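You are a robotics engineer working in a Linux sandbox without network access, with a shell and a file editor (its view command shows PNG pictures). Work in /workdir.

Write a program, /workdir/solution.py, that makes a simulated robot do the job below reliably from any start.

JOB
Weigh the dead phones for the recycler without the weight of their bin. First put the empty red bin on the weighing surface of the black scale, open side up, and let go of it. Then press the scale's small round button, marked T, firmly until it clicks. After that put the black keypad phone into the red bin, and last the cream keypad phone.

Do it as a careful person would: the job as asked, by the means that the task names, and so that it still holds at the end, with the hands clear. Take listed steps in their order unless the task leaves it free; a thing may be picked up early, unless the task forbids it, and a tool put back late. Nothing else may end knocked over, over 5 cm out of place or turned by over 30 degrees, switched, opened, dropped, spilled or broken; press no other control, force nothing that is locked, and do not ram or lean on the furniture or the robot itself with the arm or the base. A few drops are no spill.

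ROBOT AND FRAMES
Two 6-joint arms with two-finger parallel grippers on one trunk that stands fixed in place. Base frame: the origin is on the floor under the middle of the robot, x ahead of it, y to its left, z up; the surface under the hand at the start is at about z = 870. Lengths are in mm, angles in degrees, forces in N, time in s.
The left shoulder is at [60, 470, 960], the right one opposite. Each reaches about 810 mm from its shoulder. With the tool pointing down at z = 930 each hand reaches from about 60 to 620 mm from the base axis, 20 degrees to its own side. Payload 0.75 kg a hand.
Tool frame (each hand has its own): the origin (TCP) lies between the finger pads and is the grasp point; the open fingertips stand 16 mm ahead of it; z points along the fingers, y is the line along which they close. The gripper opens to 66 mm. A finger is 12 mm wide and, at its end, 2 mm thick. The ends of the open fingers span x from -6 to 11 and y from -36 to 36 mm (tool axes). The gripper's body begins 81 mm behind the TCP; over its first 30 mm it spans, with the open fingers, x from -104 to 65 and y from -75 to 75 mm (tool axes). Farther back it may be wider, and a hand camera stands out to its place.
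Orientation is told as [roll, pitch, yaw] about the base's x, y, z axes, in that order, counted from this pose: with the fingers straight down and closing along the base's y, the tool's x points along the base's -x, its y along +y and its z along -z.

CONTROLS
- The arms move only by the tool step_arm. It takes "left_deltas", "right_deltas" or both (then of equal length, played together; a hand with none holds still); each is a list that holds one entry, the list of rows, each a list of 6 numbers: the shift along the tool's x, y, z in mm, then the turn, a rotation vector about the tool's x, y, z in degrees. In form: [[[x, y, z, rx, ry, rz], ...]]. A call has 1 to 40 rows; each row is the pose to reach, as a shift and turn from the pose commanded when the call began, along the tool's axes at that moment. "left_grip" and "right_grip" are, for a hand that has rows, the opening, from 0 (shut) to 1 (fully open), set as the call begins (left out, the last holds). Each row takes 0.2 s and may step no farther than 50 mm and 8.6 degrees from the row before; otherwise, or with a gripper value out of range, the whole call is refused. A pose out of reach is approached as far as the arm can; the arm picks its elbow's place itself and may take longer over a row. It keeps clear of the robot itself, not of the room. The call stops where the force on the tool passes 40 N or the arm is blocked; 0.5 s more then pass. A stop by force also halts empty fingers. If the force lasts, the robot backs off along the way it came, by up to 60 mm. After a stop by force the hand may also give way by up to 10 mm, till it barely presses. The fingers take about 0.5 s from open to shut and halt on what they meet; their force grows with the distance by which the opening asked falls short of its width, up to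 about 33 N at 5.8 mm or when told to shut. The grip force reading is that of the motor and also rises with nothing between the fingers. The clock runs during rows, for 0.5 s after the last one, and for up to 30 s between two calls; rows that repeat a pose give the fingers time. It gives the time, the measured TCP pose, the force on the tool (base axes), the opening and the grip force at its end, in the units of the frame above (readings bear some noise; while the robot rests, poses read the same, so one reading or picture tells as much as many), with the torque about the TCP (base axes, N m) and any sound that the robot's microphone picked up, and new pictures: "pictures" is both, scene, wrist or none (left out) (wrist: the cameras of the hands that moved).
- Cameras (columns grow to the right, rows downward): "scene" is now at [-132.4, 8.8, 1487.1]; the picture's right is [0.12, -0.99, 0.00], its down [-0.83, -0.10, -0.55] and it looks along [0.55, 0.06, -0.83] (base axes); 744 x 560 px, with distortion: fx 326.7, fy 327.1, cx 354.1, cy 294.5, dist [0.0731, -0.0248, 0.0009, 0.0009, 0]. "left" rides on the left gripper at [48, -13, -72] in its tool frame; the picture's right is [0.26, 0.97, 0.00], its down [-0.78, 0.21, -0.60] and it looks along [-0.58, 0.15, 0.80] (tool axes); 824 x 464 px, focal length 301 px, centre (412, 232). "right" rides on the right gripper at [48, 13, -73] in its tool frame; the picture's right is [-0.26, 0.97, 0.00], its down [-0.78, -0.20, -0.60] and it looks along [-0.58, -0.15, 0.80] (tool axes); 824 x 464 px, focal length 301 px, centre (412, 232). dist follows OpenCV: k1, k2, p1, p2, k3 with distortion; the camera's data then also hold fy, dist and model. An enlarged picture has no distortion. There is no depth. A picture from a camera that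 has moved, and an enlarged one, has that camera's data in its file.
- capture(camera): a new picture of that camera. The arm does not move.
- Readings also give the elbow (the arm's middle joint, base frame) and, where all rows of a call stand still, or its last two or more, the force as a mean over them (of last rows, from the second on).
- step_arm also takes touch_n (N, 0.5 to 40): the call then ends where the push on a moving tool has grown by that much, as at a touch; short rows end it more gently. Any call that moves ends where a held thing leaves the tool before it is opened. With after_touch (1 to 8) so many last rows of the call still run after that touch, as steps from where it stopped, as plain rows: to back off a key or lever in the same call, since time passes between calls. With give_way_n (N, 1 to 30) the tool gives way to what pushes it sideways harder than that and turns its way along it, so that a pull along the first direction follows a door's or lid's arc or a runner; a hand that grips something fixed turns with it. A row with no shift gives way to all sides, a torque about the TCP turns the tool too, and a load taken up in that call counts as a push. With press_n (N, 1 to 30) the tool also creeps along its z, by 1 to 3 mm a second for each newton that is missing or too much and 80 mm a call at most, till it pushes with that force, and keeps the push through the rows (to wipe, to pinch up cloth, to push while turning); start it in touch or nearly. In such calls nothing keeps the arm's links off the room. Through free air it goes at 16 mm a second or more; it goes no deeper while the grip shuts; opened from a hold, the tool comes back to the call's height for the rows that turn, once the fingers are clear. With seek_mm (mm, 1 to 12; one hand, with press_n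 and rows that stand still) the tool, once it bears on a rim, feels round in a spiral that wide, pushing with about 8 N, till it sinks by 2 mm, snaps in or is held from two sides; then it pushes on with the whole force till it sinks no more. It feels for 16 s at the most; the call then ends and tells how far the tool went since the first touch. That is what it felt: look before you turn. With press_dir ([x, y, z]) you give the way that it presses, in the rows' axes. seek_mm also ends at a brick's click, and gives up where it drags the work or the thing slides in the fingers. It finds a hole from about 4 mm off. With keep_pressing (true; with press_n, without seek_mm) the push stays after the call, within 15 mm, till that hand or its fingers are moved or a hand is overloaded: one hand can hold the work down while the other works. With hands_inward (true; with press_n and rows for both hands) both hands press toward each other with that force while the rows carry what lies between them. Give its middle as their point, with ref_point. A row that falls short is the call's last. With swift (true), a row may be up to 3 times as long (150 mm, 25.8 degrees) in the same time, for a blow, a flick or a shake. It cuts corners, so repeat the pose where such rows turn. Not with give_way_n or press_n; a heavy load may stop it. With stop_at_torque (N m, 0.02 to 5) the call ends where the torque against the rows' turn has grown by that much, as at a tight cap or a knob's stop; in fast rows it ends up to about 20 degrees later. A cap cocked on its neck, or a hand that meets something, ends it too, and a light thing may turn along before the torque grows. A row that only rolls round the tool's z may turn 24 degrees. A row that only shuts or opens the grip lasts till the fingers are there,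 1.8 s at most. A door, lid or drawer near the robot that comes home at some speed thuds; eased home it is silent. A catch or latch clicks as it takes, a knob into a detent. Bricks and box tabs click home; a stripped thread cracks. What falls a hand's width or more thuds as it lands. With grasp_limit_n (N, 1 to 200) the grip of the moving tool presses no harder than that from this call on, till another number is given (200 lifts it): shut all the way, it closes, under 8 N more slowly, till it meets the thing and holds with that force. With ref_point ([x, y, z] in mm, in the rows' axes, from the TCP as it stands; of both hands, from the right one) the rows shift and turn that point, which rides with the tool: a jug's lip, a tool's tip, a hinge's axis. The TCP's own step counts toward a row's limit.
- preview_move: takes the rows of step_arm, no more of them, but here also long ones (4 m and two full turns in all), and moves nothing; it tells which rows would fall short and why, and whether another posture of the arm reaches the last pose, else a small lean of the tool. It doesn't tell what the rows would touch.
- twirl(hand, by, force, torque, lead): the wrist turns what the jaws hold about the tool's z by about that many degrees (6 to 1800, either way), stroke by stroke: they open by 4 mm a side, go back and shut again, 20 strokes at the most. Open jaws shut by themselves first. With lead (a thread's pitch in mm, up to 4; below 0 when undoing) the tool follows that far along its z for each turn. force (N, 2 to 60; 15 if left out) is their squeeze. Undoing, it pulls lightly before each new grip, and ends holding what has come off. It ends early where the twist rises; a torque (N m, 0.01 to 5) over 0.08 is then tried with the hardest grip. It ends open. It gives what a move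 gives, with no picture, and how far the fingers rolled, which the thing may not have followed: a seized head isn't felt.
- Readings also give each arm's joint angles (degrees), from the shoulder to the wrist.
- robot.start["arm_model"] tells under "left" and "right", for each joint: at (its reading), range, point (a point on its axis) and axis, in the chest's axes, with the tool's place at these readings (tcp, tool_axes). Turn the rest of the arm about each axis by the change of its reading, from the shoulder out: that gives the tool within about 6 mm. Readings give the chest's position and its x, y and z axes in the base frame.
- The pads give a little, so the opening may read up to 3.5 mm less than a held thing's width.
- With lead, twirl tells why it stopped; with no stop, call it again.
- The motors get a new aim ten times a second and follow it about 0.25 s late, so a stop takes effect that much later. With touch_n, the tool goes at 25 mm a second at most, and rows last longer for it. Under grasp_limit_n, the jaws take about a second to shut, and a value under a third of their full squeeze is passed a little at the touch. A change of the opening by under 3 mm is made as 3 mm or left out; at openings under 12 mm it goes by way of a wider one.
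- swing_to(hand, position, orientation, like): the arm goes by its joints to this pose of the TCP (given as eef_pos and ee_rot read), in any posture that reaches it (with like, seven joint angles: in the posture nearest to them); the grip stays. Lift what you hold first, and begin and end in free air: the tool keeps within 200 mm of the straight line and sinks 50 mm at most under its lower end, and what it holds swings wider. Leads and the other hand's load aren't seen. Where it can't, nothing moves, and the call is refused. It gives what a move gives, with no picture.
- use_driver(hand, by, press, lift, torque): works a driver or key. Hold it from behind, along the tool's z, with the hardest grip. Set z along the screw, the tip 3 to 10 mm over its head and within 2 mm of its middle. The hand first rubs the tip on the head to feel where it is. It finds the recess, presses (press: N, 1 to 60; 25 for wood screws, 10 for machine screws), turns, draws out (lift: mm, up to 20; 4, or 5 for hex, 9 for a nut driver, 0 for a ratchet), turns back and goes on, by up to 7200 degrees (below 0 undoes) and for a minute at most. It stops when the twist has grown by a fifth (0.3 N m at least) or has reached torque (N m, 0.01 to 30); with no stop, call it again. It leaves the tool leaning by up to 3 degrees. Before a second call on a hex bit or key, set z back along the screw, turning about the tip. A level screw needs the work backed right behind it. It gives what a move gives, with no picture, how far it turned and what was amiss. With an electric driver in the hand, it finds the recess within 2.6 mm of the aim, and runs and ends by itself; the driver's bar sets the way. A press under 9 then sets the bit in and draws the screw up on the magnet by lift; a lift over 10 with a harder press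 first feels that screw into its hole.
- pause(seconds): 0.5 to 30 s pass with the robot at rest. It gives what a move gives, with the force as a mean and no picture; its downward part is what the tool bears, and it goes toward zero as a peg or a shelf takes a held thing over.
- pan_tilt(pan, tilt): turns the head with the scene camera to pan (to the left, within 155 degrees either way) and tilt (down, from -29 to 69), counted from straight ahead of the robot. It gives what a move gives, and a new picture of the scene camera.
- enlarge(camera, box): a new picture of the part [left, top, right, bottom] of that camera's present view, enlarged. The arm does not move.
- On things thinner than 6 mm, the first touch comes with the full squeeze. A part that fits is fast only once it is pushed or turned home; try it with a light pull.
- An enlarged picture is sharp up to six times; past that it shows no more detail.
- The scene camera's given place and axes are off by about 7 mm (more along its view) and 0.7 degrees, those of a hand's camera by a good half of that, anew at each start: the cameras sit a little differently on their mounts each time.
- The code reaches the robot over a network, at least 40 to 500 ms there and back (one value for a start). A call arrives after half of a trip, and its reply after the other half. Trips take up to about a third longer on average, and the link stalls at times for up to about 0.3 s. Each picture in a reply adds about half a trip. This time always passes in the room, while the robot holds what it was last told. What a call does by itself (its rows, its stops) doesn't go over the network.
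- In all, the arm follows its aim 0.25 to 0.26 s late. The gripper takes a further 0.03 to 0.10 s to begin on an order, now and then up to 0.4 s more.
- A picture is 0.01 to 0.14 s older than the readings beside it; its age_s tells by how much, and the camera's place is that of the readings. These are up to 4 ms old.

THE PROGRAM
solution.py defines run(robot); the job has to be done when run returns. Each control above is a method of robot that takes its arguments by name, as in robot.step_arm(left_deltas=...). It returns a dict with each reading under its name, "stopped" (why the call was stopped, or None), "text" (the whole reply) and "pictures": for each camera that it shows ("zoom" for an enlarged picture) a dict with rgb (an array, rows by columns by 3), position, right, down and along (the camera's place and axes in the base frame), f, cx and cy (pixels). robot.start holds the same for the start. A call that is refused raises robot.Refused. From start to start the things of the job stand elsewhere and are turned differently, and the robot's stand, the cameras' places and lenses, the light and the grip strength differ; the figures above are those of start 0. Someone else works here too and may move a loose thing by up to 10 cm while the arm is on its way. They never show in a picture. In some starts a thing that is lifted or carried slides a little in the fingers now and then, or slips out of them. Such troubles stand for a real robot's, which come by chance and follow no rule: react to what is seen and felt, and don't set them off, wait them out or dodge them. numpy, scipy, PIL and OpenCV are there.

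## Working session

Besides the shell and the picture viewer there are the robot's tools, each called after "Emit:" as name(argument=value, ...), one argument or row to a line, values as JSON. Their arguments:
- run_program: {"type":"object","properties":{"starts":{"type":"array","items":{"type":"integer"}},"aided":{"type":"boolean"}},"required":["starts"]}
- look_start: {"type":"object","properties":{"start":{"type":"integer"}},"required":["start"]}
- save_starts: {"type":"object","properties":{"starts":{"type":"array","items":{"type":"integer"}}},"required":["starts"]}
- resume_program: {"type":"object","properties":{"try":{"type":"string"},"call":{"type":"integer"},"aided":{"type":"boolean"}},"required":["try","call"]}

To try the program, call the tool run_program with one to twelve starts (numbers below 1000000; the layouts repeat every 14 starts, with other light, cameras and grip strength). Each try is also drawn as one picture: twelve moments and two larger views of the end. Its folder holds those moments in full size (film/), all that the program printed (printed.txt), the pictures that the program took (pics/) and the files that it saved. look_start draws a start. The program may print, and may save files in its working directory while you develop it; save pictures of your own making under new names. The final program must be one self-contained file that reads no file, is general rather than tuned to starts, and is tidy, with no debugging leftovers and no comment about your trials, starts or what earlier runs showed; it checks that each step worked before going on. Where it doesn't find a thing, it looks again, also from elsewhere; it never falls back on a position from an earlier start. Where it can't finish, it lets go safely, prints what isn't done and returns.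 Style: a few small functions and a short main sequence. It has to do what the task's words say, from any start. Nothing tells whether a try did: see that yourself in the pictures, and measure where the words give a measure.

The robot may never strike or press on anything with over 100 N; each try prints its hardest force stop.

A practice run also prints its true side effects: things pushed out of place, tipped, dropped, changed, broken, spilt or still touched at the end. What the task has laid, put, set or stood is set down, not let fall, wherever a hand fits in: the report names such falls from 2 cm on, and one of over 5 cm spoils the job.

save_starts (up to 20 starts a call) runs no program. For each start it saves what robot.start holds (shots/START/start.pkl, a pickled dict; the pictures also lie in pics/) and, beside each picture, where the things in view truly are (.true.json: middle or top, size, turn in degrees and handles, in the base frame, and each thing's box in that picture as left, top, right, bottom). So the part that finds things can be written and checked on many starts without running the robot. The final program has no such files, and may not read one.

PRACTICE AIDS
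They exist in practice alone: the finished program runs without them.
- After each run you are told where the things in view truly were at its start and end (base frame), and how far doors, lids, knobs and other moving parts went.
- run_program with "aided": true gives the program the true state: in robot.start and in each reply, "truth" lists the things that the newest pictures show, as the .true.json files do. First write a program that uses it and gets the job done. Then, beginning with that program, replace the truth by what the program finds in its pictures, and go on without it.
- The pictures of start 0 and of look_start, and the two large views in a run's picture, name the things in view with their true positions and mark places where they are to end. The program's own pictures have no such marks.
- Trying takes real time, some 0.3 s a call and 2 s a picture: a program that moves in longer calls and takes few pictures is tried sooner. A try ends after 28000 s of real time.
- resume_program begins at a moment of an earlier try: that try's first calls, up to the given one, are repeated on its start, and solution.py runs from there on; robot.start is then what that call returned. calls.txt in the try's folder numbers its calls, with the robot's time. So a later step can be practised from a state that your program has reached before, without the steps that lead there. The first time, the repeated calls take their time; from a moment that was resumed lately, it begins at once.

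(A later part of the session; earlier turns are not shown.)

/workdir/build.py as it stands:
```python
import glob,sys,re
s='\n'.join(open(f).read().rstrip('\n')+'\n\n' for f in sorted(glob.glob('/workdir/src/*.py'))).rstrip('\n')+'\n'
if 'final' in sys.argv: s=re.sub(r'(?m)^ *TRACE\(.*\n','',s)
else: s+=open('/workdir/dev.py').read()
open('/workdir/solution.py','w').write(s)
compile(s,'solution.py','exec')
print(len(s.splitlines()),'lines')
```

```bash
cd /workdir && ls && wc -l src/* dev.py build.py && cat src/a_model* src/b_vision*
```

```text
an2.py
an3.py
an4.py
an5.py
an6.py
ana.py
build.py
dev.py
devlib.py
e1.py
e2.py
e3.py
lg.py
mm.py
mont.py
old
pics
pl.sh
runs
shots
solution.py
src
start0
t1.py
t10.py
t11.py
t12.py
t13.py
t14.py
t15.py
t16.py
t17.py
t18.py
t2.py
t3.py
t4.py
t5.py
t6.py
t7.py
t8.py
t9.py
v
  204 src/a_model.py
  319 src/b_vision.py
  171 src/c_arm.py
  165 src/d_plan.py
  198 src/e_steps.py
   63 dev.py
    7 build.py
 1127 total
"""Put the red bin on the scale, tare it, then put the black and the cream phone in the bin.

Lengths are in mm, angles in degrees and poses 4x4 matrices. The head camera surveys the counter;
near each target the hand camera measures how far the hand really is from where its motors report it.
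The hand frame has its origin between the fingertips, z up the fingers and y along their closing line.
"""
from dataclasses import dataclass, replace
from functools import cache, partial

import cv2
import numpy as np
from numpy.linalg import inv, norm
from scipy.optimize import differential_evolution
from scipy.spatial.transform import Rotation

UP = np.array([0.0, 0.0, 1.0])
COUNTER_Z = 870.0
OVERHEAD_Z = COUNTER_Z + 135

# Extent along the thing's own x, y and z, radius of its corners, and how far its foot is set in.
SHAPES = {
    "bin": (150, 200, 90, 10, 3.5),
    "scale": (220, 170, 18, 20, 2),
    "display": (25.5, 61, 0, 0, 0),
    "black phone": (108, 47, 14, 9, 2),
    "cream phone": (90, 36, 12, 8, 2),
    "stamp": (36, 64, 78, 6, 0),
    "cabinet": (160, 396, 298, 2, 0),
    "counter": (580, 600, 0, 0, 0),
}
# Marks on top faces: middle x and y, then extent along x and y.
MARKS = {"scale": (-86, 0, 24, 60), "cream phone": (19.5, 0, 38, 29.5)}
# Points of the scale in its own frame, whose x points away from the display.
DISPLAY = np.array([-86.0, 0.0, 18.0])
BUTTON = np.array([-86.0, -55.0, 21.0])
SEAT = np.array([22.0, 0.0, 18.0])
BIN_WALL = 3.0
DRAWER_HANDLES = 10.0
# The middle of the counter in the cabinet's frame.
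COUNTER_MIDDLE = np.array([-190.0, 0.0, 0.0])

# The robot's tool frame and its wrist joint in the hand frame.
TOOL = np.array([[-1.0, 0, 0, 4.5], [0, 1, 0, 0], [0, 0, -1, 16], [0, 0, 0, 1]])
WRIST = np.array([4.5, 0.0, 216.0])
UPPER_ARM, FOREARM = 306.0, 300.0
# How far the wrist may get from the shoulder, and how much of that is left unused where it can be.
REACH, SPARE_REACH = 584.0, 14.0
FULL_OPENING = 66.0
# How far each joint trails its aim through friction, either way, and through sag.
FRICTION = np.array([0.2, 1.25, 0.8, 0.3, 0.5, 0.27])
SAG = np.array([0.0, -0.8, 0.0, 0.0, -0.1, 0.0])


class Trouble(Exception):
    """A step did not work and has to be tried anew."""


# ---------------------------------------------------------------- geometry

def frame(x=0, y=0, z=0, yaw=0, pitch=0, roll=0):
    """The pose with these coordinates; arrays give arrays of poses."""
    values = np.stack(np.broadcast_arrays(x, y, z, yaw, pitch, roll), axis=-1)
    pose = np.zeros(values.shape[:-1] + (4, 4))
    turns = Rotation.from_euler("ZYX", values[..., 3:].reshape(-1, 3), degrees=True)
    pose[..., :3, :3] = turns.as_matrix().reshape(values.shape[:-1] + (3, 3))
    pose[..., :3, 3], pose[..., 3, 3] = values[..., :3], 1
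    return pose


def coordinates(pose):
    return np.r_[pose[:3, 3], Rotation.from_matrix(pose[:3, :3]).as_euler("ZYX", degrees=True)]


def apply(pose, points):
    return points @ pose[..., :3, :3].swapaxes(-1, -2) + pose[..., None, :3, 3]


def nudged(pose, shift, twist=(0, 0, 0)):
    """The pose shifted, and turned about its own origin by a rotation vector, both in base axes."""
    turns = Rotation.from_rotvec(np.reshape(twist, (-1, 3)), degrees=True).as_matrix().reshape(np.shape(twist) + (3,))
    result = pose + frame(*np.moveaxis(shift, -1, 0)) - np.eye(4)
    result[..., :3, :3] = turns @ pose[..., :3, :3]
    return result


def turn_of(pose):
    return Rotation.from_matrix(pose[..., :3, :3]).as_rotvec(degrees=True)


def wrap(angle, period=360.0):
    return (angle + period / 2) % period - period / 2


def heading(vector):
    return np.degrees(np.arctan2(vector[..., 1], vector[..., 0]))


def unit(vector):
    return vector / (norm(vector, axis=-1, keepdims=True) + 1e-9)


def sine(angle):
    return np.abs(np.sin(np.radians(angle)))


def outline(length, width, radius, spacing=3.0):
    """Points round a rounded rectangle in the plane z = 0, and their outward normals."""
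    points, normals = [], []
    corners = np.array([[1, -1, 0], [1, 1, 0], [-1, 1, 0], [-1, -1, 0]]) * [length / 2 - radius, width / 2 - radius, 0]
    for side in range(4):
        first, last = corners[side], corners[(side + 1) % 4]
        count = max(2, int(norm(last - first) / spacing))
        angles = np.r_[np.zeros(count), np.linspace(0, 90, int(1.5 * radius / spacing) + 2)[1:-1]] + 90 * side
        middles = np.linspace(first, last, count)[np.minimum(np.arange(len(angles)), count - 1)]
        normals.append(frame(yaw=angles)[:, :3, 0])
        points.append(middles + radius * normals[-1])
    return np.vstack(points), np.vstack(normals)


@dataclass
class Thing:
    """A known shape standing upright, with the middle of its foot at place."""
    name: str
    place: np.ndarray
    yaw: float = 0.0
    face_up: bool = True

    @property
    def size(self):
        return np.array(SHAPES[self.name][:3], float)

    @property
    def pose(self):
        return frame(*self.place, self.yaw)

    @property
    def mark(self):
        return MARKS.get(self.name) if self.face_up else None

    def world(self, points):
        return points @ self.pose[:3, :3].T + self.place

    def local(self, points):
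        return (points - self.place) @ self.pose[:3, :3]

    def shell(self):
        """Points round the foot and round the top, in the thing's own frame."""
        length, width, height, radius, inset = SHAPES[self.name]
        ring, normals = outline(length, width, radius, max(length, width) / 8)
        return np.vstack([ring - inset * normals, ring + height * UP])

    def body(self):
        return self.world(self.shell())

    def outside(self, points):
        """How far points lie outside the footprint; below zero they lie within it."""
        radius, local = SHAPES[self.name][3], self.local(points)
        along, across = (np.abs(local[..., k]) - (self.size[k] / 2 - radius) for k in (0, 1))
        return beyond(along, across) - radius

    def gap(self, points, hollow=False):
        """Clearance of points from the body, or from within its walls; height counts double."""
        beside = -self.outside(points) - BIN_WALL if hollow else self.outside(points)
        beside -= DRAWER_HANDLES * (self.name == "cabinet")
        return beyond(beside, 2 * (points[..., 2] - self.place[2] - self.size[2]))


def beyond(first, second):
    """Signed distance from a corner, given the signed distances from its two faces."""
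    return (np.sqrt(np.maximum(first, 0) ** 2 + np.maximum(second, 0) ** 2)
            + np.minimum(np.maximum(first, second), 0))


def block(near, far):
    """Eight corners of a tapered block, from two sections (z, x from, x to, y from, y to)."""
    return np.array([[s[1 + i], s[3 + j], s[0]] for s in (near, far) for i in (0, 1) for j in (0, 1)], float)


def finger_blocks(opening):
    sections = [(0, -5.5, 5.5, 0, 1.5), (49, -17, 26, 4, 22), (66, -24, 32, 5, 26), (89, -14, 23, 6, 26)]
    blocks = [block(*pair) + [0, opening / 2, 0] for pair in zip(sections, sections[1:])]
    return blocks + [part * [1, -1, 1] for part in blocks]


def body_blocks(side):
    """The slide, the two cameras and the wrist; side is 1 for the left hand and -1 for the right."""
    return [block((89, -14, 23, -75, 75), (115, -26, 35, -75, 75)),
            block((90, -51, -43, 2, 24), (102, -58, -28, 2, 24)) * [1, -side, 1],
            block((108, 98, 112, -22, 22), (132, 40, 118, -22, 22)),
            block((115, -26, 41, -30, 30), (246, -32, 41, -34, 34))]


def edge_points(blocks, spacing=22.0):
    pairs = [(i, i | bit) for i in range(8) for bit in (1, 2, 4) if not i & bit]
    points = [np.linspace(part[i], part[j], 2 + int(norm(part[i] - part[j]) / spacing))
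              for part in blocks for i, j in pairs]
    return np.unique(np.vstack(points), axis=0)


@cache
def finger_points(opening):
    return edge_points(finger_blocks(opening))


# ---------------------------------------------------------------- vision

@dataclass
class View:
    """An undistorted picture with its camera's pose and a mask of the pixels to trust."""
    rgb: np.ndarray
    pose: np.ndarray
    focal: float
    centre: np.ndarray
    clear: np.ndarray

    @classmethod
    def of(cls, picture, balance):
        rgb = cv2.GaussianBlur(np.float32(picture["rgb"] * balance), (0, 0), 0.8)
        pose = frame(*picture["position"])
        pose[:3, :3] = Rotation.from_matrix(np.transpose([picture[k] for k in ("right", "down", "along")])).as_matrix()
        return cls(rgb, pose, picture["f"], np.array([picture["cx"], picture["cy"]]) - 0.5, np.ones_like(rgb[..., 0]))

    @property
    def eye(self):
        return self.pose[:3, 3]

    def pixels(self, points):
        seen = (points - self.eye) @ self.pose[:3, :3]
        return np.clip(seen[..., :2] / np.maximum(seen[..., 2:], 0.5) * self.focal + self.centre, -3e4, 3e4)

    def without(self, bodies, margin=4):
        """The same view, with the pixels covered by these convex bodies no longer trusted."""
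        clear = self.clear.copy()
        for points in bodies:
            points = points[(points - self.eye) @ self.pose[:3, 2] > 1]
            if len(points) > 2:
                hull = cv2.convexHull(np.int32(self.pixels(points)))
                cv2.fillConvexPoly(clear, hull, 0)
                cv2.polylines(clear, [hull], True, 0, 2 * margin)
        return replace(self, clear=clear)


def sample(image, pixels):
    return cv2.remap(np.float32(image), np.float32(pixels), None, cv2.INTER_LINEAR)


def white_balance(picture):
    """Channel gains that make the greater part of a picture grey."""
    logs = np.log(picture["rgb"][::4, ::4].reshape(-1, 3) + 4.0)
    return np.exp(-np.median(logs - logs.mean(axis=1, keepdims=True), axis=0))


def colour_mix(name):
    """Weights of red, green and blue under which the named thing is brighter than its surroundings."""
    mixes = {"bin": (1, -1, 0), "cabinet": (-1, 0, 1), "cream phone": (0, 2, -1), "display": (0, 1, 0)}
    return np.array(mixes.get(name, (-0.8, -0.2, 0)))


def tone(rgb, name):
    """A map in which the named thing stands out."""
    logs = np.log(rgb + 8)
    if name == "stamp":
        return np.clip((logs @ [0, 1, -1] - 0.15) / 0.15, 0, 1) * (logs @ [1, -1, 0] > 0.1)
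    level = logs @ colour_mix(name)
    if name == "bin":
        return np.clip((level - 0.45) / 0.3, 0, 1)
    if name == "cabinet":
        span = rgb.shape[1] // 9 | 1
        bars = np.pad(np.float32(np.clip((level - 0.35) / 0.2, 0, 1)), span)
        return cv2.morphologyEx(bars, cv2.MORPH_CLOSE, np.ones((span, span)))[span:-span, span:-span]
    return level


def template(thing, eye, cell):
    """How a thing looks when the picture is spread on the plane of its top, and where that counts."""
    top = thing.place + thing.size[2] * UP
    shell = thing.body()
    spread = eye + (shell - eye) * (top[2] - eye[2]) / (shell[:, 2:] - eye[2]) - top
    if thing.name == "cream phone":
        spread = spread[len(spread) // 2:]
    if thing.name == "stamp":
        spread[len(spread) // 2:] *= 0.3
    border = 12 if thing.size[0] < 120 else 24
    half = int((np.abs(spread[:, :2]).max() + border) / cell) + 1

    def drawn(points):
        image = np.zeros((2 * half + 1,) * 2, np.uint8)
        return cv2.fillConvexPoly(image, cv2.convexHull(np.int32((points[:, :2] / cell + half) * 16)), 1, shift=4)

    values = np.float32(drawn(spread))
    support = cv2.distanceTransform(1 - drawn(spread), cv2.DIST_L2, 3) <= border / cell
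    if thing.mark:
        ring = outline(*thing.mark[2:], 0)[0] + [*thing.mark[:2], 0]
        values[drawn(thing.world(ring) - thing.place) > 0] = -0.3 if thing.name == "scale" else -1.5
    return values * support, np.float32(support)


def search(view, guess, reach, turns):
    """The best match within reach of a guess, turned by one of turns, and its correlation."""
    cell = max(1.5, reach / 130, guess.size[:2].max() / 60)
    half = int((reach + 0.8 * guess.size[:2].max() + guess.size[2]) / cell)
    offsets = np.stack(np.meshgrid(*[np.arange(-half, half + 1) * cell] * 2, [0.0]), -1)[:, :, 0]
    pixels = view.pixels(guess.place + guess.size[2] * UP + offsets)
    known = np.float32(sample(view.clear, pixels) > 0.99)
    image = sample(tone(view.rgb * view.clear[..., None], guess.name), pixels) * known
    best = (guess, -1.0)
    for angle in turns:
        thing = replace(guess, yaw=guess.yaw + angle)
        values, support = template(thing, view.eye, cell)
        pairs = [(known, support), (image, support), (image ** 2, support),
                 (known, values), (known, values ** 2), (image, values)]
        count, *sums = (cv2.filter2D(a, -1, b / support.sum(), borderType=cv2.BORDER_CONSTANT) for a, b in pairs)
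        count = np.maximum(count, 0.02)
        mean, square, want, want_square, product = (total / count for total in sums)
        spread = (np.abs(square - mean ** 2) + 0.01) * (np.abs(want_square - want ** 2) + 0.02)
        score = (product - mean * want) / np.sqrt(spread) * np.minimum(1, count / (0.5 if reach < 100 else 0.9)) ** 0.5
        score[np.abs(offsets).max(axis=-1) > reach] = -1
        peak = np.unravel_index(score.argmax(), score.shape)
        if score[peak] > best[1]:
            best = (replace(thing, place=guess.place + offsets[peak]), float(score[peak]))
    return best


def thing_edges(thing, eye):
    """Points on a thing's visible edges, the edges' directions, and the way its tone falls across them."""
    length, width, height, radius, inset = SHAPES[thing.name]
    points, normals = outline(length, width, radius, min(3, (length + width) / 60))
    sight = thing.local(eye) - points - height * UP
    facing = np.sum(sight * normals, axis=1, keepdims=True)
    foot = (facing * height > inset * sight[:, 2:]) & (thing.name != "cream phone")
    bevel = 2.0 if "phone" in thing.name or thing.name == "scale" else 0.0
    grazing = unit(sight[:, 2:] * normals + np.where(facing > 0, 0.6 * sight[:, 2:], -facing) * UP)
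    points = points + np.where(foot, -inset * normals, height * UP + bevel * (grazing - normals - UP))
    if thing.mark:
        ring, outward = outline(*thing.mark[2:], 0, 1.5)
        points, normals = np.vstack([points, ring + [*thing.mark[:2], height]]), np.vstack([normals, -outward])
    normals = thing.world(normals) - thing.place
    return thing.world(points), np.cross(UP, normals), normals


def fingertip_edges(opening):
    """The same for the outline of both fingertips, in the hand frame."""
    corners = np.array([(-10.1, 13.1, 26), (-5.3, 0.3, 0), (5.2, 0.2, 0), (13.6, 2.4, 26)]) + [0, opening / 2, 0]
    points = np.vstack([np.linspace(a, b, 16)[2:-2] for a, b in zip(corners, corners[1:])])
    along = np.repeat(unit(np.diff(corners, axis=0)), 12, axis=0)
    outward = np.repeat([[-1.0, 0, -0.5], [0, -1.0, 0], [0.5, -1.0, 0]], 12, axis=0)
    return [np.vstack([part, part * [1, -1, 1]]) for part in (points, along, outward)]


def edge_normals(view, points, along, outward):
    pixels = view.pixels(points)
    normals = unit(view.pixels(points + 0.1 * along) - pixels)[:, ::-1] * [1, -1]
    return normals * np.sign(np.sum(normals * (view.pixels(points + 0.1 * outward) - pixels), axis=1, keepdims=True))


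def edge_offsets(view, name, pixels, normals, span):
    """Offset and weight of the nearest fitting edge across each pixel, and whether that pixel is seen."""
    steps = np.arange(-span - 1, span + 1.25, 0.5)
    lines = pixels[:, None] + steps[:, None] * normals[:, None]
    rgb, trusted = sample(view.rgb, lines), sample(view.clear, lines) > 0.99
    profile = rgb @ colour_mix(name) / (rgb.mean(axis=(1, 2))[:, None] + 10)
    fall = (profile[:, :-4] - profile[:, 4:]) * (trusted[:, :-4] & trusted[:, 4:])
    seen, steps = trusted[:, np.abs(steps) <= 2].all(axis=1), steps[2:-2]
    peak = np.clip((fall * np.exp(-0.5 * (steps / span) ** 2)).argmax(axis=1), 1, len(steps) - 2)
    before, strength, after = (fall[np.arange(len(peak)), peak + k] for k in (-1, 0, 1))
    nudge = np.clip(0.25 * (after - before) / np.maximum(2 * strength - before - after, 1e-3), -0.75, 0.75)
    return steps[peak] + nudge, np.clip(strength / 0.15 - 0.3, 0, 1) * seen, seen


def align(view, name, edges, pivot, leeway, spans=(20, 14, 10, 6, 4, 3, 3)):
    """The motion that lays edges on the picture, and the share of them that then fit.

    edges gives them for a place of the eye; leeway holds the likely size of each of the motion's
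    coordinates in the pivot's frame.
    """
    def motion(by):
        return pivot @ frame(*(by * leeway).T) @ inv(pivot)

    change = np.zeros(6)
    for span in spans:
        points, along, outward = edges(apply(inv(motion(change)), view.eye[None])[0])
        moved = apply(motion(change), points)
        pixels, normals = view.pixels(moved), edge_normals(view, moved, along, outward)
        offsets, weight, seen = edge_offsets(view, name, pixels, normals, span)
        slopes = np.sum((view.pixels(apply(motion(change + 0.01 * np.eye(6)), points)) - pixels) * normals, -1) / 0.01
        step = np.zeros(6)
        for _ in range(5):
            miss = offsets - step @ slopes
            weighted = slopes * weight / (1 + (miss / (0.25 * span)) ** 2) ** 2 / 6
            step = np.linalg.solve(weighted @ slopes.T + np.eye(6), weighted @ offsets - change)
        change += step
    return motion(change), np.sum((np.abs(miss) < 1.5) & (weight > 0.3)) / max(seen.sum(), 30)


def mounting(view, opening):
    """The hand camera's pose in the hand frame as its own fingertips show it, and how well they fit."""
    edges = fingertip_edges(opening)
    normals = edge_normals(view, *edges)
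    shifts = np.stack(np.meshgrid(*[np.arange(-12, 12.1, 0.8)] * 3), -1).reshape(-1, 1, 3)
    pixels, grey = view.pixels(edges[0] + shifts), np.log(view.rgb.mean(axis=2) + 15)
    rise = sample(grey, pixels + 2 * normals) - sample(grey, pixels - 2 * normals)
    view = replace(view, pose=frame(*-shifts[np.clip(rise, -0.1, 0.5).mean(axis=1).argmax(), 0]) @ view.pose)
    motion, fitting = align(view, "fingers", lambda eye: edges, frame(), [2, 2, 2, 0.3, 0.3, 0.3], (4, 3, 3))
    return inv(motion) @ view.pose, fitting


def displacement(view, thing, reach, leeway, pivot):
    """The motion from where a thing is expected to where the view shows it, its match and its fit."""
    rough, score = search(view, thing, reach, range(-9, 10, 3))
    results = []
    for start in (thing, rough):
        offset = start.pose @ inv(thing.pose)
        motion, fitting = align(view, thing.name, partial(thing_edges, start), offset @ pivot, leeway)
        results.append((motion @ offset, score, fitting))
    return results[1] if results[1][2] > results[0][2] + 0.02 else results[0]


def locate(view, guess, reach, turns):
    """A thing as the view shows it at the guess's height, how sure that is, and how much higher it seems."""
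    thing, _ = search(view, guess, reach, turns)
    if thing.size[2] > 50:
        thing, score = search(view, thing, 60, range(-12, 13, 6))
        if thing.name == "stamp":
            return thing, 1.4 * score, 0.0
    motion, score, fitting = displacement(view, thing, 20, [8, 8, 15, 4, 1, 1], thing.pose)
    seen = coordinates(motion @ thing.pose)
    place = view.eye + (seen[:3] - view.eye) * (guess.place[2] - view.eye[2]) / (seen[2] - view.eye[2])
    return replace(thing, place=place, yaw=seen[3]), score * fitting, seen[2] - guess.place[2]


class Scene:
    """What the cameras have found on the counter."""
    TURNS = {"bin": range(0, 180, 15), "scale": range(-45, 46, 15), "cabinet": range(-24, 25, 8), "stamp": [0],
             "black phone": range(0, 180, 15), "cream phone": range(0, 360, 15)}

    def __init__(self, robot):
        self.robot, self.things, self.unseen, self.head_error = robot, {}, [], None

    def __getitem__(self, name):
        return self.things[name]

    @property
    def counter(self):
        return Thing("counter", self["cabinet"].world(COUNTER_MIDDLE), self["cabinet"].yaw)

    def others(self, *names):
        return [thing for name, thing in self.things.items() if name not in names]

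    def stowed(self, name):
        return name != "bin" and name in self.things and self[name].place[2] > COUNTER_Z + 10

    def head_view(self, pan):
        wide = self.robot.pan_tilt(pan=pan, tilt=46)["pictures"]["scene"]
        box = np.array([-0.68, -0.56, 0.68, 0.46]) * wide["f"] + [wide["cx"], wide["cy"]] * 2
        box = np.clip(box, 0, wide["rgb"].shape[1::-1] * 2).astype(int).tolist()
        view = View.of(self.robot.enlarge(camera="scene", box=box)["pictures"]["zoom"], white_balance(wide))
        if self.head_error is None:
            self.find(view, "bin")
            self.head_error = self.find(view, "scale")
        return replace(view, pose=nudged(view.pose, -(self.head_error or 0) * UP))

    def guesses(self, name):
        """Where and how widely to search for a thing: where it last was, then everywhere."""
        if name in self.things:
            yield self[name], 20, [0]
        small = (name == "stamp" or "phone" in name) and "cabinet" in self.things
        middle, reach = (self.counter.place, 310) if small else (np.array([480.0, 0.0, COUNTER_Z]), 360)
        yield from [(Thing(name, middle), reach, self.TURNS[name])] * 3
        if name == "cream phone":
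            yield Thing(name, middle, face_up=False), reach, range(0, 180, 15)

    def find(self, view, name):
        """Note where a view shows a thing. Gives how much higher it seems, or None if it is not seen."""
        larger = list(self.TURNS)[:min(4, list(self.TURNS).index(name))]
        view = view.without([thing.body() for thing in self.others() if thing.name in larger], 2)
        for guess, reach, turns in self.guesses(name):
            thing, certainty, rise = locate(view, guess, reach, turns)
            if certainty > 0.55:
                if name == "bin" and "scale" in self.things:
                    height = COUNTER_Z + SEAT[2] * (self["scale"].outside(thing.place) < 25)
                    thing = locate(view, replace(thing, place=np.r_[thing.place[:2], height]), 40, [0])[0]
                self.things[name] = thing
                return rise
            if reach > 100:
                view = view.without([thing.body()])
        return None

    def confirm(self, thing):
        """Make sure that the head camera does not show the thing anywhere else."""
        seen, certainty, _ = locate(self.head_view(2), thing, 120, range(-15, 16, 15))
        TRACE('confirm', thing.name, seen.place - thing.place, certainty)
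        if certainty > 0.55 and norm(seen.place - thing.place) > 10:
            raise Trouble(f"the {thing.name} has been moved")

    def find_in_bin(self, view, name):
        """Whether a view from above shows a phone's colour on the floor of the bin."""
        box = self["bin"]
        points = box.world(np.mgrid[-66:67:2, -90:91:2, 14:15].reshape(3, -1).T)
        at_rim = points + (view.eye - points) * (box.size[2] - 14) / (view.eye[2] - points[0, 2])
        pixels = view.pixels(points)[None]
        seen = (sample(view.clear, pixels)[0] > 0.99) & (box.outside(at_rim) < -12)
        rgb = sample(view.rgb, pixels)[0]
        red = tone(rgb, "bin") > 0.3
        bright = rgb[:, 1] > np.median(rgb[red, 0]) if red.any() else red
        patch = points[seen & ~red & (bright == (name == "cream phone"))]
        TRACE('in bin', name, len(patch), seen.sum(), (seen & ~red).sum())
        if len(patch) < 100:
            return False
        middle = np.r_[np.median(patch[:, :2], axis=0), box.place[2] + BIN_WALL]
        if not self.stowed(name) or self[name].outside(middle) > 10:
            self.things[name] = Thing(name, middle, heading(np.linalg.eigh(np.cov(patch[:, :2].T))[1][:, 1]))
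        return True

    def survey(self):
        """Find everything with the head camera, turning the head as long as something is not seen."""
        self.unseen = [name for name in self.TURNS if not self.stowed(name)]
        for pan in (2, -12, 16):
            view = self.head_view(pan)
            self.unseen = [name for name in self.unseen if self.find(view, name) is None]
            if not self.unseen:
                return
        for name in {"bin", "scale", "cabinet"}.intersection(self.unseen):
            raise Trouble(f"the {name} is not to be seen")
```

```bash
cd /workdir && cat src/c_arm* src/d_plan*
```

```text
# ---------------------------------------------------------------- the arms

def eased(count):
    return (1 - np.cos(np.linspace(0, np.pi, count + 1)[1:])) / 2


def strides(poses):
    """Shift and turn of the tool from each pose to the next."""
    steps = inv(poses[:-1] @ TOOL) @ poses[1:] @ TOOL
    return norm(steps[:, :3, 3], axis=1), norm(turn_of(steps), axis=1)


class Hand:
    """One arm with its gripper and camera. Poses are true ones: the measured error is allowed for."""

    def __init__(self, robot, name):
        self.robot, self.name, self.reading = robot, name, robot.start
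        self.side = 1 if name == "left" else -1
        self.shoulder = np.add(robot.start["chest position"], robot.start["arm_model"][name]["point"][1])
        self.home = frame(255, 440 * self.side, COUNTER_Z + 195)
        self.body = edge_points(body_blocks(self.side))
        self.aim, self.reach = self.read_pose, REACH
        self.sag, self.friction, self.slack = SAG.copy(), FRICTION.copy(), np.zeros(6)
        self.shift, self.twist = np.zeros(3), np.zeros(3)
        self.mount = self.balance = None
        self.load = self.hold = None

    @property
    def read_pose(self):
        return frame(*self.reading[f"{self.name}_eef_pos"], *self.reading[f"{self.name}_ee_rot"][::-1]) @ frame(*-TOOL[:3, 3])

    @property
    def pose(self):
        return nudged(self.read_pose, self.shift, self.twist)

    @property
    def opening(self):
        return self.reading[f"{self.name}_opening"]

    def points(self, opening):
        return np.vstack([finger_points(round(opening)), self.body])

    def wrist(self, poses):
        """The way from the shoulder to the wrist joint."""
        return apply(nudged(poses, -self.shift, -self.twist), WRIST[None])[..., 0, :] - self.shoulder

    def within_reach(self, poses, spare=0.0):
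        """The poses, leaned toward the shoulder about the fingertips as far as the arm's length needs."""
        for _ in range(6):
            wrist = self.wrist(poses)
            excess = np.maximum(norm(wrist, axis=-1, keepdims=True) - self.reach + spare, 0)
            if excess.max() < 0.5:
                break
            poses = nudged(poses, np.zeros(3), unit(np.cross(wrist, poses[..., :3, 2])) * np.minimum(excess / 3.5, 15))
        return poses

    def joints(self, poses):
        """Joint angles, from the shoulder out, for poses as the motors read them."""
        wrist = apply(poses, WRIST[None])[..., 0, :] - self.shoulder
        span = np.minimum(norm(wrist, axis=-1), UPPER_ARM + FOREARM - 0.1)
        upper = np.arccos((UPPER_ARM ** 2 + span ** 2 - FOREARM ** 2) / (2 * UPPER_ARM * span))
        upper = -np.degrees(upper + np.arcsin(unit(wrist)[..., 2]))
        elbow = np.degrees(np.arccos((span ** 2 - UPPER_ARM ** 2 - FOREARM ** 2) / (2 * UPPER_ARM * FOREARM)))
        rest = inv(frame(yaw=heading(wrist), pitch=upper + elbow)) @ poses @ frame(pitch=90)
        rest = Rotation.from_matrix(rest[..., :3, :3].reshape(-1, 3, 3)).as_euler("XYX", degrees=True)
        return np.concatenate([np.stack([heading(wrist), upper, elbow], -1), rest.reshape(wrist.shape)], -1)

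    def poses_at(self, joints):
        waist, upper, elbow, forearm, pitch, roll = joints.T
        return (frame(*self.shoulder, waist, upper) @ frame(UPPER_ARM, pitch=elbow) @ frame(FOREARM, roll=forearm)
                @ frame(pitch=pitch, roll=roll) @ frame(pitch=-90) @ frame(*-WRIST))

    def spelled(self, pose):
        """A pose's coordinates, its yaw counted the way round that the last joint can turn."""
        values, outward = coordinates(pose), heading(pose[:3, 3] - self.shoulder)
        values[3] = outward + wrap(values[3] - outward)
        return values

    def command(self, poses, **options):
        """Send poses to the arm as they are."""
        steps = inv(self.aim @ TOOL) @ poses @ TOOL
        rows = np.c_[steps[:, :3, 3], turn_of(steps)].tolist()
        self.reading = self.robot.step_arm(**{f"{self.name}_deltas": [rows]}, **options)
        self.aim = poses[-1]
        if self.reading["stopped"]:
            self.aim, self.slack = self.read_pose, np.zeros(6)
            raise Trouble(f"the {self.name} arm was stopped: {self.reading['stopped']}")

    def lead(self, poses, free):
        """Move along poses, leading each joint by its lag; a move through free air teaches that lag."""
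        wanted = self.joints(nudged(self.within_reach(poses), -self.shift, -self.twist))
        aims = [self.joints(self.aim)]
        for joints, step in zip(wanted, np.diff([self.joints(self.read_pose), *wanted], axis=0)):
            self.slack = np.clip(self.slack + step / 0.08, -1, 1)
            ends = np.array([aims[-1], joints + self.sag + self.friction * self.slack])
            shift, turn = strides(self.poses_at(ends))
            aims.extend(np.linspace(*ends, 2 + int(max(shift[0] / 42, turn[0] / 7.5)))[1:])
        for first in range(1, len(aims), 40):
            self.command(self.poses_at(np.array(aims[first:first + 40])))
        if free:
            miss = np.clip(wanted[-1] - self.joints(self.read_pose), -2, 2)
            self.sag += 0.7 * miss
            self.friction = np.clip(self.friction + 0.3 * miss * self.slack, 0.5 * FRICTION, 1.6 * FRICTION)

    def follow(self, poses, free=True):
        """Move along poses. A stretched arm's friction reads as a high force, so it goes on less stretched."""
        for tries_left in (2, 1, 0):
            try:
                return self.lead(poses, free)
            except Trouble:
                if not tries_left or "force" not in self.reading["stopped"] or norm(self.wrist(self.pose)) < 545:
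                    raise
                self.reach = max(self.reach - 6, REACH - 24)
                poses = poses[norm((poses - self.pose)[:, :3, 3], axis=1).argmin():]

    def go(self, goal, step=10.0, free=True):
        """Move straight to a pose."""
        start, end = self.spelled(self.pose), self.spelled(goal)
        count = 2 + int(max(norm((end - start)[:3]) / step, norm((end - start)[3:]) / 3))
        self.follow(frame(*(start + np.outer(eased(count), end - start)).T), free)

    def grip(self, opening):
        self.command(np.array([self.aim] * 3), **{f"{self.name}_grip": min(opening / FULL_OPENING, 1.0)})

    def picture(self):
        return self.robot.capture(camera=self.name)["pictures"][self.name]

    def calibrate(self):
        """Find how the camera really sits on the hand, turning the hand for a better background if need be."""
        found = []
        for yaw in (0, 40, -40):
            self.go(self.home @ frame(yaw=yaw), 20)
            picture = self.picture()
            self.balance = white_balance(picture)
            view = View.of(picture, self.balance)
            found.append(mounting(replace(view, pose=inv(self.read_pose) @ view.pose), self.opening))
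            if found[-1][1] > 0.8:
                break
        self.mount = max(found, key=lambda result: result[1])[0]

    def view(self, picture, pose):
        """The picture as seen from a hand at that pose, without the fingers."""
        view = replace(View.of(picture, self.balance), pose=pose @ self.mount)
        return view.without([apply(pose, part) for part in finger_blocks(self.opening)], 6)

    def sight(self, picture, thing, hiding, leeway):
        """Correct the hand's pose by a thing whose place is known; hiding are the things that may cover it."""
        view = self.view(picture, self.pose).without([other.body() for other in hiding], 6)
        if self.load:
            view = view.without([apply(self.pose @ inv(self.hold), self.load.shell())], 10)
        motion, score, fitting = displacement(view, thing, leeway + 15, np.array([8, 8, 6, 3, 2.5, 2.5]) * (leeway / 40) ** 0.5, frame(*self.pose[:3, 3]))
        pose = inv(motion) @ self.pose
        TRACE('sight', self, view, thing, motion, score, fitting)
        if score < 0.4 or fitting < 0.55 or norm((pose - self.pose)[:3, 3]) > leeway:
            raise Trouble(f"the {thing.name} is not where it was expected")
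        self.shift, self.twist = (pose - self.read_pose)[:3, 3], turn_of(pose @ inv(self.read_pose))

    def holding(self):
        return self.opening > 0.8 and abs(self.opening - (BIN_WALL if self.load.name == "bin" else self.load.size[1])) < 9

    def check_load(self, picture):
        """Make sure that the fingers still hold their load, and see how a phone now sits in them."""
        if not self.holding():
            raise Trouble(f"the {self.load.name} is not in the fingers")
        if self.load.name != "bin":
            pose = self.load.pose @ self.hold
            view = self.view(picture, pose)
            motion, score, fitting = displacement(view, self.load, 20, [5, 3, 4, 3, 5, 3], pose)
            TRACE('load', self, view, self.load, motion, score, fitting)
            if score > 0.35 and fitting > 0.55:
                self.hold = inv(motion @ self.load.pose) @ pose
# ---------------------------------------------------------------- planning

HOLD_BOUNDS = [(0, 7.99), (-30, 30), (-45, 45), (-8, 8), (-25, 25)]
SPOT_BOUNDS = [(-0.5, 0.5), (-0.5, 0.5), (-200, 200), (-15, 15), (0, 24)]


@dataclass
class Plan:
    """Which hand takes a thing how, and at which spot of which site it leaves it."""
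    hand: Hand
    hold: np.ndarray
    site: Thing
    spot: np.ndarray
    cost: float


def cheapest(cost, bounds, rounds=80):
    """The parameters within bounds that cost least, and that cost; cost takes one array a parameter."""
    result = differential_evolution(lambda values: cost(*values), bounds, strategy="randtobest1bin", maxiter=rounds,
                                    tol=0, recombination=0.8, seed=0, polish=False, vectorized=True, updating="deferred")
    return result.x, result.fun


def crowding(points, obstacles, hollow=False, ease=4.5):
    """A cost that rises steeply as sets of points near obstacles, and passes 100 where they touch."""
    gaps = np.array([thing.gap(points, hollow and thing.name == "bin").min(axis=-1) for thing in obstacles]) / ease
    return 100 * np.where(gaps > 0, np.exp(-np.abs(gaps)), 1 - gaps).sum(axis=0)


def strain(hand, poses, opening, obstacles, touched, hollow=False):
    """What speaks against a hand at poses and on its way down to them; only the fingers may meet touched."""
    excess = norm(hand.wrist(poses), axis=-1) - hand.reach
    cost = (0.5 * np.maximum(excess + SPARE_REACH, 0) + 4 * np.maximum(excess, 0)
            + 4 * np.maximum(np.abs(hand.joints(poses)[..., 3:]) - [120, 118, 158], 0).sum(axis=-1))
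    way = np.array([nudged(poses, lift * UP) for lift in ((0, 35, 70) if hollow else (0, 50))])
    cost += crowding(apply(hand.within_reach(way), hand.points(opening)), obstacles, hollow).max(axis=0)
    return cost + crowding(apply(poses, hand.body), touched)


def grip_opening(thing):
    return 44.0 if thing.name == "bin" else min(thing.size[1] + 20, FULL_OPENING)


def release_opening(thing):
    return 36.0 if thing.name == "bin" else thing.size[1] + 11


def holds(thing, side, along, lean, roll, skew):
    """Poses of the hand in the frame of the thing it grips, and what speaks against each."""
    side = np.floor(side)
    if thing.name == "bin":
        wall = np.where(side % 2, thing.size[1], thing.size[0]) / 2 - BIN_WALL
        hold = frame(yaw=90 * side) @ frame(wall, along, thing.size[2] - 40, 90 + 180 * (side // 4), lean)
        return hold, 0.8 * np.abs(along) + 0.3 * np.abs(lean) + 6 * (side % 2)
    height = 1.5 + 4 * sine(lean) + thing.size[1] / 2 * sine(roll)
    hold = frame(along * thing.size[0] / 100, 0, height, 180 * (side // 4) + skew, lean, roll)
    return hold, 0.025 * along ** 2 + 0.01 * lean ** 2 + 3 * np.abs(roll) + 1.5 * np.abs(skew)


def spots(scene, thing, site, x, y, yaw, tilt, drop):
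    """Poses in which to let go of a thing on the scale, in the bin or on the counter, and their cost."""
    if site.name == "scale":
        return site.pose @ frame(*SEAT, 180 * np.round(yaw / 180)), 0 * yaw
    fall = drop + thing.size[0] / 2 * sine(tilt)
    room = site.size - (180 if site.name == "counter" else 50)
    poses = site.pose @ frame(x * room[0], y * room[1], fall + BIN_WALL * (site.name == "bin"), yaw, tilt)
    for lower in scene.others(thing.name):
        if site.name == "bin" and scene.stowed(lower.name):
            poses = nudged(poses, lower.size[2] * UP)
            fall = fall + lower.size[2] * np.clip(lower.outside(poses[..., :3, 3]) / 20 + 0.7, 0, 1)
    return poses, 0.7 * fall + 0.04 * fall ** 2 + 4 * np.maximum(fall - 16, 0)


def pick_cost(hand, scene, thing, poses):
    return strain(hand, poses, grip_opening(thing), scene.others(thing.name), [thing, scene.counter])


def release_cost(hand, scene, thing, site, spot, hold):
    obstacles = [other for other in scene.others(thing.name)
                 if site.name == "counter" or not (other.name == "scale" or scene.stowed(other.name))]
    return (strain(hand, spot @ hold, release_opening(thing), obstacles, [scene.counter], site.name == "bin")
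            + crowding(apply(spot, thing.shell()), obstacles, site.name == "bin", 3.5))


def turning(first, second):
    return np.abs(wrap(heading(first[..., :3, 0]) - heading(second[..., :3, 0])))


def plan_transfer(hand, scene, thing, site, taker=None):
    """The best way for a hand to take a thing to a site, from where the taker, if any, can take it on."""
    def cost(*values):
        hold, awkward = holds(thing, *values[:5])
        spot, untidy = spots(scene, thing, site, *values[5:10])
        total = (awkward + pick_cost(hand, scene, thing, thing.pose @ hold) + 0.03 * turning(thing.pose, spot)
                 + untidy + release_cost(hand, scene, thing, site, spot, hold))
        if taker:
            flat, (hold, awkward) = spots(scene, thing, site, *values[5:8], 0, 0)[0], holds(thing, 0, 0, values[10], 0, 0)
            total += 5 * awkward + pick_cost(taker, scene, thing, flat @ hold)
            total += crowding(apply(flat, thing.shell()), scene.others(thing.name), ease=10.0)
        return total

    values, least = cheapest(cost, HOLD_BOUNDS + SPOT_BOUNDS + [(-25, 25)] * bool(taker))
    return Plan(hand, holds(thing, *values[:5])[0], site, spots(scene, thing, site, *values[5:10])[0], least)


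def plan_release(hand, scene, site, planned):
    """The best spot near the planned one for what the hand holds, as it really holds it."""
    def cost(*values):
        spot, untidy = spots(scene, hand.load, site, *values)
        return (untidy + release_cost(hand, scene, hand.load, site, spot, hand.hold)
                + 0.2 * (turning(planned, spot) + norm((spot - planned)[..., :2, 3], axis=-1)))

    values, least = cheapest(cost, SPOT_BOUNDS, 50)
    TRACE('release', values, least)
    if least > 180:
        raise Trouble(f"there is no room to set the {hand.load.name} down")
    return spots(scene, hand.load, site, *values)[0]


def plan_press(hand, scene):
    """The best pose for pushing the button down with shut fingers, and its cost."""
    def poses(yaw, lean, roll):
        return scene["scale"].pose @ frame(*BUTTON + 2 * UP, yaw, lean, roll)

    def cost(yaw, lean, roll):
        return (strain(hand, poses(yaw, lean, roll), 0, scene.others("scale"), [scene["scale"]])
                + crowding(apply(poses(yaw, lean, roll), hand.points(0)), [scene["bin"]], ease=9.0)
                + 0.3 * np.abs(yaw) + 0.02 * (lean ** 2 + roll ** 2) + 0.05 * norm(hand.wrist(poses(yaw, lean, roll)), axis=-1))

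    values, least = cheapest(cost, [(-40, 40), (-30, 5), (-25, 25)], 40)
    return poses(*values), least


def route(hand, goal, obstacles):
    """Poses from where the hand is to a goal, along a curve bent clear of the obstacles."""
    start, end, points = hand.spelled(hand.pose), hand.spelled(goal), hand.points(hand.opening)
    if hand.load:
        points = np.vstack([points, apply(inv(hand.hold), hand.load.shell())])

    def curve(times, *bend):
        controls = [start + np.stack([*bend[k:k + 3], *[0 * bend[0]] * 3], -1) for k in (0, 4)]
        controls = [control + (end - start) * np.stack([0 * bend[0] + share] * 3 + [bend[k]] * 3, -1)
                    for control, share, k in zip(controls, (1 / 3, 2 / 3), (3, 7))]
        t = times[:, None, None]
        values = (1 - t) ** 3 * start + 3 * t * (1 - t) * ((1 - t) * controls[0] + t * controls[1]) + t ** 3 * end
        return hand.within_reach(frame(*np.moveaxis(values, -1, 0)), SPARE_REACH)

    def cost(*bend):
        poses = curve(np.linspace(0, 1, 14), *bend)
        length = norm(np.diff(poses[..., :3, 3], axis=0), axis=-1).sum(axis=0)
        inward = np.maximum(230 - poses[..., 0, 3], 0).max(axis=0)
        return 0.03 * length + inward + crowding(apply(poses, points), obstacles, ease=10.0).mean(axis=0)

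    bend = np.array([0, 0, 0, 1 / 3, 0, 0, 0, 2 / 3])[:, None]
    if crowding(apply(curve(np.linspace(0, 1, 20), *bend), points), obstacles, ease=10.0).max() > 8:
        bend = cheapest(cost, [(-250, 60), (-120, 120), (-40, 200), (0, 1)] * 2, 16)[0][:, None]
    poses = curve(np.linspace(0, 1, 40), *bend)[:, 0]
    crowded = crowding(apply(poses, points), obstacles)
    TRACE('route', bend.T, crowded.max(), crowded[[0, -1]])
    if crowded.max() > max(70, 1.1 * crowded[0], 1.1 * crowded[-1]):
        raise Trouble(f"the {hand.name} hand has no clear way")
    shifts, turns = strides(poses)
    return curve(eased(3 + int(max(shifts.sum() / 20, turns.sum() / 4))), *bend)[:, 0]
```

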